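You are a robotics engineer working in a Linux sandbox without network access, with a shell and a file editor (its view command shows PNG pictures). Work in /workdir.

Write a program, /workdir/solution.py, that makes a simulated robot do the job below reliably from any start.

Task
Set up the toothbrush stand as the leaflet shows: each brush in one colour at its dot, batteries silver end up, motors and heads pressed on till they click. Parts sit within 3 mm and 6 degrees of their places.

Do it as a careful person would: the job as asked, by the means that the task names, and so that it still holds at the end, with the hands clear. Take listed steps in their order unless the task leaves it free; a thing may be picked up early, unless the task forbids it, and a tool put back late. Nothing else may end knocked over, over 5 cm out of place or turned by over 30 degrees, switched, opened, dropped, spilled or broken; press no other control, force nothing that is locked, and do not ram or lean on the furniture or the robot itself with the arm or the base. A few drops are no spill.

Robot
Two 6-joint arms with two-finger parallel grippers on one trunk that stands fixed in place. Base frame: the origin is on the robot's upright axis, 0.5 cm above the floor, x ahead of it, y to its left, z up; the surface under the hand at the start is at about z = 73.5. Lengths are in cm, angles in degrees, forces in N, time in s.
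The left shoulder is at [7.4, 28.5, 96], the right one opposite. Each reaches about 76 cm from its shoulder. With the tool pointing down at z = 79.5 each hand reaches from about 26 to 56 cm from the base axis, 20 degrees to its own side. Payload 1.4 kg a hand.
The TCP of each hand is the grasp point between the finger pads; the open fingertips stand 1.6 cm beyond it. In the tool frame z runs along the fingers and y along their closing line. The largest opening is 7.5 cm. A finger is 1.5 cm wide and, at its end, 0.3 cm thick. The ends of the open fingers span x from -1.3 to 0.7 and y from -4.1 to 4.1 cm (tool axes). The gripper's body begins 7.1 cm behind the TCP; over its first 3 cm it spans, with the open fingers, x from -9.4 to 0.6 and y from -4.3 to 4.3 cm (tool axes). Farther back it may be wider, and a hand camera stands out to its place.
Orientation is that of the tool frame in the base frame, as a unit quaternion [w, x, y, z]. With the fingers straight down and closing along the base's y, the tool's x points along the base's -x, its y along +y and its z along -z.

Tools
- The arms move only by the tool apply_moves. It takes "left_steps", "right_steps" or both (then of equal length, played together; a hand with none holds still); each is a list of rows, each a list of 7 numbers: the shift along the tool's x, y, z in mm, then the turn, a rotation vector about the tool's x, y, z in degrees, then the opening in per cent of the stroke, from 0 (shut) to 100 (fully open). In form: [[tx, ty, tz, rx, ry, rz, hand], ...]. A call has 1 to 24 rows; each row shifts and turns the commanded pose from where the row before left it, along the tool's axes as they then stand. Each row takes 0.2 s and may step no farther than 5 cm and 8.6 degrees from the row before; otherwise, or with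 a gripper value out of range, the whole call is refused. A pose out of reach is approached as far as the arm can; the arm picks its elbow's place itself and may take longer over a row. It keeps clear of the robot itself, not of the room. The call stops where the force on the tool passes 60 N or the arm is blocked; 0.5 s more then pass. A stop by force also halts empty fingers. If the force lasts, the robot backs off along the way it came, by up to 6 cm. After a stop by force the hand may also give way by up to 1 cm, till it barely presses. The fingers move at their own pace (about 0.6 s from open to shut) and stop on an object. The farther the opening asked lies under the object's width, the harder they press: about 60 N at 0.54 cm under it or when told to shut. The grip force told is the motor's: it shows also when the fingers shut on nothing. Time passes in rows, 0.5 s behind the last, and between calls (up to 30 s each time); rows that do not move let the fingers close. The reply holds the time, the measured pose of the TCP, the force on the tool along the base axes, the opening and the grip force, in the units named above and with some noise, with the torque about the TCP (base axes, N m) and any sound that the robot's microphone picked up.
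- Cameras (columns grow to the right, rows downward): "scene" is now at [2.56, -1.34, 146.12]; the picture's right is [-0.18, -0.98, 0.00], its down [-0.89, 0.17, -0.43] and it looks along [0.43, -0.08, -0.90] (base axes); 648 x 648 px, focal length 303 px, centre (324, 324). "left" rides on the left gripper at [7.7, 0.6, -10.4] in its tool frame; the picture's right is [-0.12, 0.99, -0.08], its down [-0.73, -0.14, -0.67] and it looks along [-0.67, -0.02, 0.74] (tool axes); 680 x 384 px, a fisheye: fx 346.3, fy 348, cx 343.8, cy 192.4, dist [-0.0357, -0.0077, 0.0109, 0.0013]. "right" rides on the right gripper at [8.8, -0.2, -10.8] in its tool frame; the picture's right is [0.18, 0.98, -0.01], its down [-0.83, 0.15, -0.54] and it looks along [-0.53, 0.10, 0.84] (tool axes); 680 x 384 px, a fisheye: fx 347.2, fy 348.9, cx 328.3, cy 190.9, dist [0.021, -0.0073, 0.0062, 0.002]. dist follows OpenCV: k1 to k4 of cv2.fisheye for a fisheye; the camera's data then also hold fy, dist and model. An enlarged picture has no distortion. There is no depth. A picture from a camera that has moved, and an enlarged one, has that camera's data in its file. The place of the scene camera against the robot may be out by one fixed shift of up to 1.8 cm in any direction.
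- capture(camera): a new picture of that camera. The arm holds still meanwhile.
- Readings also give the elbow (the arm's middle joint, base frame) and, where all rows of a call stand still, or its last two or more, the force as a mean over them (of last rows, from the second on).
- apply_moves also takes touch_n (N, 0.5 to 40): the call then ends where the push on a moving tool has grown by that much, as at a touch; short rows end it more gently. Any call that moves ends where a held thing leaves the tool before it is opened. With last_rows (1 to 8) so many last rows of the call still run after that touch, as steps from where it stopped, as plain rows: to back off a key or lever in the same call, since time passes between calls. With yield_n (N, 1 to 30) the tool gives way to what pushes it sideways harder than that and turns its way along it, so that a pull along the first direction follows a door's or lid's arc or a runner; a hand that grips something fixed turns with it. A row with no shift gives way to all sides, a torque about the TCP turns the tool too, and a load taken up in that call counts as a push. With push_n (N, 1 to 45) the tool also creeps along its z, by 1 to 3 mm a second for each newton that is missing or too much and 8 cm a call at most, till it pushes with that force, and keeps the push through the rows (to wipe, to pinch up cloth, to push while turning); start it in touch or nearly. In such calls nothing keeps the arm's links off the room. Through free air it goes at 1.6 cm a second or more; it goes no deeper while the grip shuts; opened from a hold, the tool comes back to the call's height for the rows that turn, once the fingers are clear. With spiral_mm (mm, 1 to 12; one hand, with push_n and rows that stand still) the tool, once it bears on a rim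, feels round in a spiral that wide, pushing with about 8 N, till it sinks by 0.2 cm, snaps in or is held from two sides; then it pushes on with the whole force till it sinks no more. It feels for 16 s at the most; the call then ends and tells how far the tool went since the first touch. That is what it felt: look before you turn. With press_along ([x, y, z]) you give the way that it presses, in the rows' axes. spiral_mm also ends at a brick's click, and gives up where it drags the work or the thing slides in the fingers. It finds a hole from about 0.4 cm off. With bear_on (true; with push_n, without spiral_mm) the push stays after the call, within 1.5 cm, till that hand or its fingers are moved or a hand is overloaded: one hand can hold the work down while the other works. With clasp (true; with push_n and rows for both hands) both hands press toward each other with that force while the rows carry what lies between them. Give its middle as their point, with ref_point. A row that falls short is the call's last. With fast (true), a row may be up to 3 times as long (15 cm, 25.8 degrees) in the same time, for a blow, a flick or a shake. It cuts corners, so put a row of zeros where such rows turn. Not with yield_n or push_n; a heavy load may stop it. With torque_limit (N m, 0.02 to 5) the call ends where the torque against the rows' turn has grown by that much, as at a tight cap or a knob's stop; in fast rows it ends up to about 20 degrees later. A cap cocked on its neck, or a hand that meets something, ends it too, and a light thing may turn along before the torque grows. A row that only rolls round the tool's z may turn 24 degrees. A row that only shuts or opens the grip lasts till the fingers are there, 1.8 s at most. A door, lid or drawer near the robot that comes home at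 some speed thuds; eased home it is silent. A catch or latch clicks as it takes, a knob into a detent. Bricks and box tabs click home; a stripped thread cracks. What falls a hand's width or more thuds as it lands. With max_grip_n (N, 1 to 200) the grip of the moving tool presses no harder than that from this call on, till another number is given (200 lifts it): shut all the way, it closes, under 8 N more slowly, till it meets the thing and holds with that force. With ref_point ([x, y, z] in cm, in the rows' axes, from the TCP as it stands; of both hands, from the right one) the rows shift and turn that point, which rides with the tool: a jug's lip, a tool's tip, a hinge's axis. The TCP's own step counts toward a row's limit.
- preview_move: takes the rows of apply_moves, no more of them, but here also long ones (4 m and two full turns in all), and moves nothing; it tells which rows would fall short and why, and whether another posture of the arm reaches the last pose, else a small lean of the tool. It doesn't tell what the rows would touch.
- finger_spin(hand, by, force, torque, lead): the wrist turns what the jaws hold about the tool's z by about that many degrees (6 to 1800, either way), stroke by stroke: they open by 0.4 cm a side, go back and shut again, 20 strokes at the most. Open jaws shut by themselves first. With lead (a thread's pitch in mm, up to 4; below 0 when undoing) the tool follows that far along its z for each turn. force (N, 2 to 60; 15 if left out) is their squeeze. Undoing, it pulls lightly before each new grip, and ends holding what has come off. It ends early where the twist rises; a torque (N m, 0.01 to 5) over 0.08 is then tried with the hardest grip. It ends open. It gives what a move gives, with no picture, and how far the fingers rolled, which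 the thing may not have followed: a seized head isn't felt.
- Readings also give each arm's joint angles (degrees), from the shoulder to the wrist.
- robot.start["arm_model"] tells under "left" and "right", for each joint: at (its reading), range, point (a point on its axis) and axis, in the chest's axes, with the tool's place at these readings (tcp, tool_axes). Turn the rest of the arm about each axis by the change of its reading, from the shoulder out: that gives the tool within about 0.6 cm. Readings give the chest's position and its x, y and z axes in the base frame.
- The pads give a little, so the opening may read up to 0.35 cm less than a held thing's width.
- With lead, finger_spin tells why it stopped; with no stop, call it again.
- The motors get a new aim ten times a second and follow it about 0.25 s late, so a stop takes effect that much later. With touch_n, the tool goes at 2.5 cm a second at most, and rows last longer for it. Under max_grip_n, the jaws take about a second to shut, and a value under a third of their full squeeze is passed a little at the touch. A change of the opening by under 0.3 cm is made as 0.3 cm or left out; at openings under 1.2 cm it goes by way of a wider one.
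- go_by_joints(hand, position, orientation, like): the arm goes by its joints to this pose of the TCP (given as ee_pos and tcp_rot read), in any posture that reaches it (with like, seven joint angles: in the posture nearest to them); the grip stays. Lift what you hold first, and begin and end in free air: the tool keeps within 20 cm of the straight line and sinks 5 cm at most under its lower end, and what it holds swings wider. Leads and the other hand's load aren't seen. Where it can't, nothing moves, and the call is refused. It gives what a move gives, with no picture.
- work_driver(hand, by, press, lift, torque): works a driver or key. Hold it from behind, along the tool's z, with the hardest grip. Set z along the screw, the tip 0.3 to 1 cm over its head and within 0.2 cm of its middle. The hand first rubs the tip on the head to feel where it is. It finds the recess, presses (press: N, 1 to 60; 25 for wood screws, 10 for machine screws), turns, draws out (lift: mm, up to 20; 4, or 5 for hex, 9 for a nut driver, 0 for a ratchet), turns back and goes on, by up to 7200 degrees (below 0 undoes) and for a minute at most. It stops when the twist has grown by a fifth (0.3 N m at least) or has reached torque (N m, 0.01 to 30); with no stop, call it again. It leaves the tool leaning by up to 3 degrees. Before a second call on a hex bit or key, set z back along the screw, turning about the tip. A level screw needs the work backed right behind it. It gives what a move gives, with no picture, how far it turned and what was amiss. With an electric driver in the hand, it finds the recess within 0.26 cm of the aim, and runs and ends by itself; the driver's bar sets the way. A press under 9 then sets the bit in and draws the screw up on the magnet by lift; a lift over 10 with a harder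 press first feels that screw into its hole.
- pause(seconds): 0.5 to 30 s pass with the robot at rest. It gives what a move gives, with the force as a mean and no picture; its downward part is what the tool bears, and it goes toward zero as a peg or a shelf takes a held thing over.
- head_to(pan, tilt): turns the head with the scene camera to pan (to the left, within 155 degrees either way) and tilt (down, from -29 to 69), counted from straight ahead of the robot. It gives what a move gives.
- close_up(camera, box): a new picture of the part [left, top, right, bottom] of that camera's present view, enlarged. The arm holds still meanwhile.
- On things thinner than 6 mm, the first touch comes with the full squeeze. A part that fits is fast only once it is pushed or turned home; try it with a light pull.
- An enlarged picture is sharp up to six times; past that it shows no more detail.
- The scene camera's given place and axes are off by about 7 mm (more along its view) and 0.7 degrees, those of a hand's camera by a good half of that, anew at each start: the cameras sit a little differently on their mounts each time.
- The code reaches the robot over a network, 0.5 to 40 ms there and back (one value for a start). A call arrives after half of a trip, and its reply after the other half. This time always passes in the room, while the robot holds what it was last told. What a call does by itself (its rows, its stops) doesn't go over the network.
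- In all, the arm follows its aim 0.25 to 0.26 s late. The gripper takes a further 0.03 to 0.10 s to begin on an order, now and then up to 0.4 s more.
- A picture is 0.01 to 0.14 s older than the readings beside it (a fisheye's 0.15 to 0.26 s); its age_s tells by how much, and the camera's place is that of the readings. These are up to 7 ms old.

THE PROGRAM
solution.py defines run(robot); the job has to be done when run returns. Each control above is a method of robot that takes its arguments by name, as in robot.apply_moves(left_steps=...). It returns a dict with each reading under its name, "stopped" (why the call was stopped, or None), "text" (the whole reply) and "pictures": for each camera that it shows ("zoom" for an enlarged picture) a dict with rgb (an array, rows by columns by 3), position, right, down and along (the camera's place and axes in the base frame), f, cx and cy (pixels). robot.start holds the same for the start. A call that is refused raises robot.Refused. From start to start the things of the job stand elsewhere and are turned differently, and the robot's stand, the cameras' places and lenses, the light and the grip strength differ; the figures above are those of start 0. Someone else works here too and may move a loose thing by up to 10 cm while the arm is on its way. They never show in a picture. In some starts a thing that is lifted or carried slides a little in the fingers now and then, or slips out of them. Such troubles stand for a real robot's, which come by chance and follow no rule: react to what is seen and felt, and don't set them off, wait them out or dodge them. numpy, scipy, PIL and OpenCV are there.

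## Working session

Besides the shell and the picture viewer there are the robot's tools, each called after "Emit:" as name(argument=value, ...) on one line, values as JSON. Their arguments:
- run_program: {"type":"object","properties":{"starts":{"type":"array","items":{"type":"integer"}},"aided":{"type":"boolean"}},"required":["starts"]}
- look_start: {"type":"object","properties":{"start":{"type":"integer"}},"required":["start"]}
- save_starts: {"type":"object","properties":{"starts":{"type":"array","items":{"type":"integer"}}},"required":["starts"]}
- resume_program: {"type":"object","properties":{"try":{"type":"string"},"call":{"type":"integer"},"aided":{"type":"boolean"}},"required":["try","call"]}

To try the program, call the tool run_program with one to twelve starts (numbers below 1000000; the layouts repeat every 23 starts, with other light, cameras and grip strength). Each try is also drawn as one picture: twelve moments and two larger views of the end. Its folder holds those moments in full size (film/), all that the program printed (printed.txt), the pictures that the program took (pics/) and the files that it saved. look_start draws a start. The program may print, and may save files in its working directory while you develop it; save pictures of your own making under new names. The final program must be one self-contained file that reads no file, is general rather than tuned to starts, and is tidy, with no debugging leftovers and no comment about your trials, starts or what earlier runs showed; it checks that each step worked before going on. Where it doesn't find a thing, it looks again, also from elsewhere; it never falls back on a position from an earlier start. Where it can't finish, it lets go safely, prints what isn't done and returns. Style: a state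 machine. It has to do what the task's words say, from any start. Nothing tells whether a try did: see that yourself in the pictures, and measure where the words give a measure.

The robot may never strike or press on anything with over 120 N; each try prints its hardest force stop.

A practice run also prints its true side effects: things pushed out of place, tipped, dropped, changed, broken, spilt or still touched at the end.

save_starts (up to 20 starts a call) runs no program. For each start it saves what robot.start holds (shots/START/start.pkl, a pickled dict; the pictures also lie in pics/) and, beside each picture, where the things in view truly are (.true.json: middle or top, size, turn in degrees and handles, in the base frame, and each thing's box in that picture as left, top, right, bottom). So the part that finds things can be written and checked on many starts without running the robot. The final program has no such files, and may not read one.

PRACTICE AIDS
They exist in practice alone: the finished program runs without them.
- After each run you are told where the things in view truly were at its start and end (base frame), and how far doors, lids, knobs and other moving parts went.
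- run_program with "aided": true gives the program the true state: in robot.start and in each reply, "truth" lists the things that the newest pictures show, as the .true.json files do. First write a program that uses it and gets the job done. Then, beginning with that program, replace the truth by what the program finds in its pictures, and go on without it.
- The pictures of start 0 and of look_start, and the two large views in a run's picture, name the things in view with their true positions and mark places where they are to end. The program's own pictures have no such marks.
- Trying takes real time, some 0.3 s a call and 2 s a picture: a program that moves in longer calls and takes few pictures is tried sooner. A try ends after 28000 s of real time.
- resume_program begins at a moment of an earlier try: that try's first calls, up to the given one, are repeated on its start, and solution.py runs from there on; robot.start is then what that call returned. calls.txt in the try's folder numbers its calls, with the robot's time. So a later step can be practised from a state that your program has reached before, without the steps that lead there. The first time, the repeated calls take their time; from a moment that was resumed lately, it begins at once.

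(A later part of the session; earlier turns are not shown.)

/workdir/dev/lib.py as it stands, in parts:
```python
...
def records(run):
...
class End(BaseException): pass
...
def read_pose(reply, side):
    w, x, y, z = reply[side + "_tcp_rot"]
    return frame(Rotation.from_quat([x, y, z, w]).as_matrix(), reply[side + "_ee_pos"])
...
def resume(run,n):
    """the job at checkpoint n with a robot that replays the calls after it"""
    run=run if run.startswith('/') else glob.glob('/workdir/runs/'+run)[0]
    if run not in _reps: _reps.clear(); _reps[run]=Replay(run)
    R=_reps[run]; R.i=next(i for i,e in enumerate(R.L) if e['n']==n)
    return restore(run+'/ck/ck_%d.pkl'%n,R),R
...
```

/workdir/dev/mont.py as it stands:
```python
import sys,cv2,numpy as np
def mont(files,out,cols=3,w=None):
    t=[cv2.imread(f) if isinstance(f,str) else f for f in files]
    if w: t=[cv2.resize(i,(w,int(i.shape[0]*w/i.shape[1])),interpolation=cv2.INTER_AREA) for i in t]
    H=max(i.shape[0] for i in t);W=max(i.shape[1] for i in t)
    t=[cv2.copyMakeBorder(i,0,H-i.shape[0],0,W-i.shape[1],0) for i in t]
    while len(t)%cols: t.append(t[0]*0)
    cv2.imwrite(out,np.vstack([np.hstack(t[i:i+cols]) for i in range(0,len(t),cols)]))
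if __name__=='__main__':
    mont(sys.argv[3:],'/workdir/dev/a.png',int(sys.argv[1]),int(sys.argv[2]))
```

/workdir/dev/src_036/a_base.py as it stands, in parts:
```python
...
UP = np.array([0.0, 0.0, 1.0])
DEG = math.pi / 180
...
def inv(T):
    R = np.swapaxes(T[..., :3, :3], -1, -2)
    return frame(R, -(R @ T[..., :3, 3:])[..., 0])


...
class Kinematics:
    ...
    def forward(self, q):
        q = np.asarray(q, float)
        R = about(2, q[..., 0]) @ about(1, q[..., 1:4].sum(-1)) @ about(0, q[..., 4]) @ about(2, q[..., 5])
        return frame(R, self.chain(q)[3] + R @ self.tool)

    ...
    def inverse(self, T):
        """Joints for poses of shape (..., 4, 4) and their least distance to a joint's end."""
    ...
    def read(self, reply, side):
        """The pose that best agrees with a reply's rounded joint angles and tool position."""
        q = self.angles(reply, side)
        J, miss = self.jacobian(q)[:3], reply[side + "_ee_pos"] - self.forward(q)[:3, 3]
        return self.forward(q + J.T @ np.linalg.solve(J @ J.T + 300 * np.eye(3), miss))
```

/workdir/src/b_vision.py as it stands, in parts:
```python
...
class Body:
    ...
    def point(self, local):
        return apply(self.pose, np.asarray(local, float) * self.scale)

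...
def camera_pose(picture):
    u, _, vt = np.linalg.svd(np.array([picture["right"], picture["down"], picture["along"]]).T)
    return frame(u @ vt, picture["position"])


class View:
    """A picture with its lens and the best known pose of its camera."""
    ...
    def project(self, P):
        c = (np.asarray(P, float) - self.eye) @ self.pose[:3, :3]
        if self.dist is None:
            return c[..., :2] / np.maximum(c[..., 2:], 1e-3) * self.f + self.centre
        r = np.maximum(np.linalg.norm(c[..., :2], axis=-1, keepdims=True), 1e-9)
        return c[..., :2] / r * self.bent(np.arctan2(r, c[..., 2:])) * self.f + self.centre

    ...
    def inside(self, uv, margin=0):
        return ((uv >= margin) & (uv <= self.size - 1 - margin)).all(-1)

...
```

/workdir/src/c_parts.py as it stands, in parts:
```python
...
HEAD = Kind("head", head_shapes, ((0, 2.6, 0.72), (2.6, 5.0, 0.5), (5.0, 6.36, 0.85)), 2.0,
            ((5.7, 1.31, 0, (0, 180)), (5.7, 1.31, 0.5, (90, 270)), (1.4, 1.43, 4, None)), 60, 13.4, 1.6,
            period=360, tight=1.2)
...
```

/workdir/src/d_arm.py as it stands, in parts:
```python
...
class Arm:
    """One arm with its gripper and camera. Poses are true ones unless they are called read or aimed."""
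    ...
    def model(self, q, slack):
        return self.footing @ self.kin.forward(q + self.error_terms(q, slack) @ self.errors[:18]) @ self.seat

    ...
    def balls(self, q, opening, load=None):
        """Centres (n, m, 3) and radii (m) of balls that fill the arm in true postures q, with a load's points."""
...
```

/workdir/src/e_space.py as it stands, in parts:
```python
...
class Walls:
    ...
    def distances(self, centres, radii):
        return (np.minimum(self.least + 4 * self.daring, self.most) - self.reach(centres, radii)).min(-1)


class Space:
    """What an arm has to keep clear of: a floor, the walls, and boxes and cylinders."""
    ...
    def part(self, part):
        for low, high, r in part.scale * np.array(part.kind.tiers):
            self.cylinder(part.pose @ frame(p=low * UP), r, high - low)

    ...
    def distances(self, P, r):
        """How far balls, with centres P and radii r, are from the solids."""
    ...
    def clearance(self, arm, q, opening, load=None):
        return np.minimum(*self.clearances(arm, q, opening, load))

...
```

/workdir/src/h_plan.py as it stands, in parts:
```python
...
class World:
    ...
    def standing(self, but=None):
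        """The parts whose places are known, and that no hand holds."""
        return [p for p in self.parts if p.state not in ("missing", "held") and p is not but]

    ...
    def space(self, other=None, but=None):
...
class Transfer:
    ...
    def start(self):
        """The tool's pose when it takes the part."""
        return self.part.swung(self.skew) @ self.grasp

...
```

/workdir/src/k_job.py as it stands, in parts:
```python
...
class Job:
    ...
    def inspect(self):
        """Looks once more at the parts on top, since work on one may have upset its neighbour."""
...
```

View /workdir/dev/a.png

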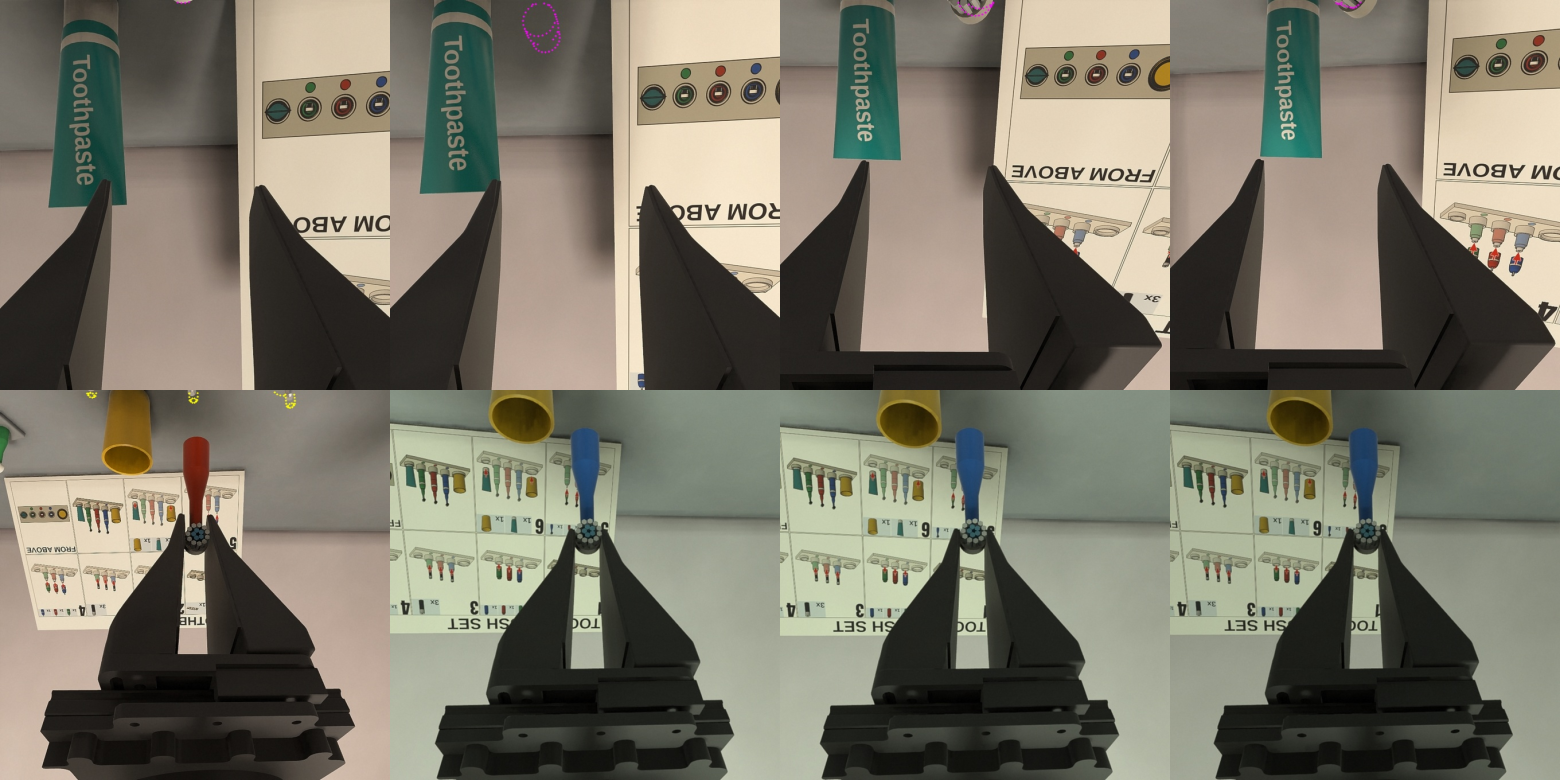

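```bash
cd /workdir && cat > dev/t99.py <<'E'
exec(open('/workdir/dev/lib.py').read())
job,R=resume('040_start1017',1099)
f0=Arm.follow; p0=Arm.play
def follow(self,postures,*a,**k):
    if self.side=='right':
        sp=job.world.space(self.other); q=np.vstack([self.posture,postures])
        for x,c in zip(q,sp.clearance(self,q,self.opening)): T=self.kin.forward(x); print('way',(x/DEG).round(),T[:3,3],T[:3,2],'%.2f'%c)
    return f0(self,postures,*a,**k)
def play(self,aims,*a,**k):
    if self.side=='right':
        sp=Space(0); sp.solids=[]
        for p in job.world.standing(): sp.part(p)
        for x in aims:
            q=self.kin.inverse(self.model(x,self.slack)@self.local)[0]; c,r=self.balls(q[None],self.opening); d=sp.distances(c[0],r)
            q2=self.kin.inverse(self.model(x,self.slack))[0]; c2,_=self.balls(q2[None],self.opening)
            print('aim',(x/DEG).round(1),self.kin.forward(q)[:3,3],'%.2f %.2f'%(d.min(),sp.distances(c2[0],r).min()),d.argmin(),c[0,d.argmin()])
        raise End()
    return p0(self,aims,*a,**k)
Arm.follow=follow; Arm.play=play
try: job.inspect()
except End: pass
print([ (str(p),p.point(p.kind.length*UP)) for p in job.world.parts if p.kind is HEAD])
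import pickle
E_=[]
for d in glob.glob('/workdir/shots/*/start.pkl'):
    s=pickle.load(open(d,'rb'))
    for side in ('left','right'):
        M=inv(read_pose(s,side))@camera_pose(s['pictures'][side]); v=View(s['pictures'][side],M)
        zs=[]
        for z in (0,8):
            xs=np.arange(-5,12,.05); ins=v.inside(v.project(np.c_[xs,0*xs,0*xs+z]),0); zs.append(xs[ins].max())
        E_.append(zs+list(M[:3,3]))
print(np.percentile(E_,[0,5,25,50,75,100],axis=0),len(E_))
for run in ('040_start1017','040_start1018','040_start1020','038_start1001'):
    s=records('/workdir/runs/'+run)[0]['r']
    for side in ('left','right'):
        pic=dict(s['pictures'][side],rgb=np.zeros((384,680,3),np.uint8)); M=inv(read_pose(s,side))@camera_pose(pic); v=View(pic,M); xs=np.arange(-5,12,.05)
        print(run,side,[xs[v.inside(v.project(np.c_[xs,0*xs,0*xs+z]),0)].max().round(1) for z in (0,8)])
E
python3 dev/t99.py | cut -c1-150
```

```text
way [ 41.  62.  40.  50. -28. -42.] [46.83 12.28 86.7 ] [ 0.    0.62 -0.78] 2.05
way [ 41.  62.  36.  54. -28. -42.] [46.83 12.28 88.2 ] [ 0.    0.62 -0.78] 2.16
way [ 41.  63.  32.  58. -28. -42.] [46.75 12.2  89.68] [ 0.    0.62 -0.78] 2.40
way [ 41.  61.  32.  59. -28. -42.] [46.37 11.88 91.13] [ 0.    0.62 -0.78] 2.65
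way [ 41.  60.  32.  61. -28. -42.] [45.99 11.54 92.46] [ 0.    0.62 -0.78] 2.89
way [ 41.  58.  32.  62. -28. -42.] [45.6  11.21 93.71] [ 0.    0.62 -0.78] 3.08
way [ 41.  57.  32.  64. -28. -42.] [45.2  10.86 94.92] [ 0.    0.62 -0.78] 3.15
way [ 41.  55.  32.  65. -28. -42.] [44.78 10.5  96.09] [ 0.    0.62 -0.78] 3.15
way [ 41.  54.  32.  67. -28. -42.] [44.35 10.12 97.21] [ 0.    0.62 -0.78] 3.44
way [ 71.  11. 115.   1.   9.   6.] [23.33 13.66 94.93] [ 0.4   0.7  -0.59] 3.50
way [ 71.  12. 117.  -2.   9.   6.] [23.33 13.66 93.43] [ 0.4   0.7  -0.59] 3.49Traceback (most recent call last):
  File "/workdir/dev/t99.py", line 20, in <module>
    try: job.inspect()
         ~~~~~~~~~~~^^
  File "/workdir/src/k_job.py", line 620, in inspect
    self.post_watch(arm, np.array([p.point((p.kind.length + 0.3) * UP) for p in parts]), self.bodies())
    ~~~~~~~~~~~~~~~^^^^^^^^^^^^^^^^^^^^^^^^^^^^^^^^^^^^^^^^^^^^^^^^^^^^^^^^^^^^^^^^^^^^^^^^^^^^^^^^^^^^
  File "/workdir/src/k_job.py", line 166, in post_watch
    if self.travel(arm, q[np.argsort(-merit)], space) and self.sight(arm, point - 3 * UP, 30, 1.5):
       ~~~~~~~~~~~^^^^^^^^^^^^^^^^^^^^^^^^^^^^^^^^^^^
  File "/workdir/src/k_job.py", line 86, in travel
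    arm.follow(path, 0.8 if arm.held else 1.0, 3)
    ~~~~~~~~~~^^^^^^^^^^^^^^^^^^^^^^^^^^^^^^^^^^^
  File "/workdir/dev/t99.py", line 8, in follow
    return f0(self,postures,*a,**k)
  File "/workdir/src/d_arm.py", line 187, in follow
    self.play(aims, still, **options)
    ~~~~~~~~~^^^^^^^^^^^^^^^^^^^^^^^^
  File "/workdir/dev/t99.py", line 11, in play
    sp=Space(0); sp.solids=[]
TypeError: Space.__init__() missing 1 required positional argument: 'walls'
```

```bash
cd /workdir; ls; wc -l src/*.py
```

```text
dev
pics
runs
shots
solution.py
src
start0
   218 src/a_base.py
   432 src/b_vision.py
   198 src/c_parts.py
   334 src/d_arm.py
   187 src/e_space.py
   147 src/f_see.py
   246 src/g_find.py
   301 src/h_plan.py
   153 src/i_track.py
   638 src/k_job.py
   129 src/z_dbg.py
  2983 total
```

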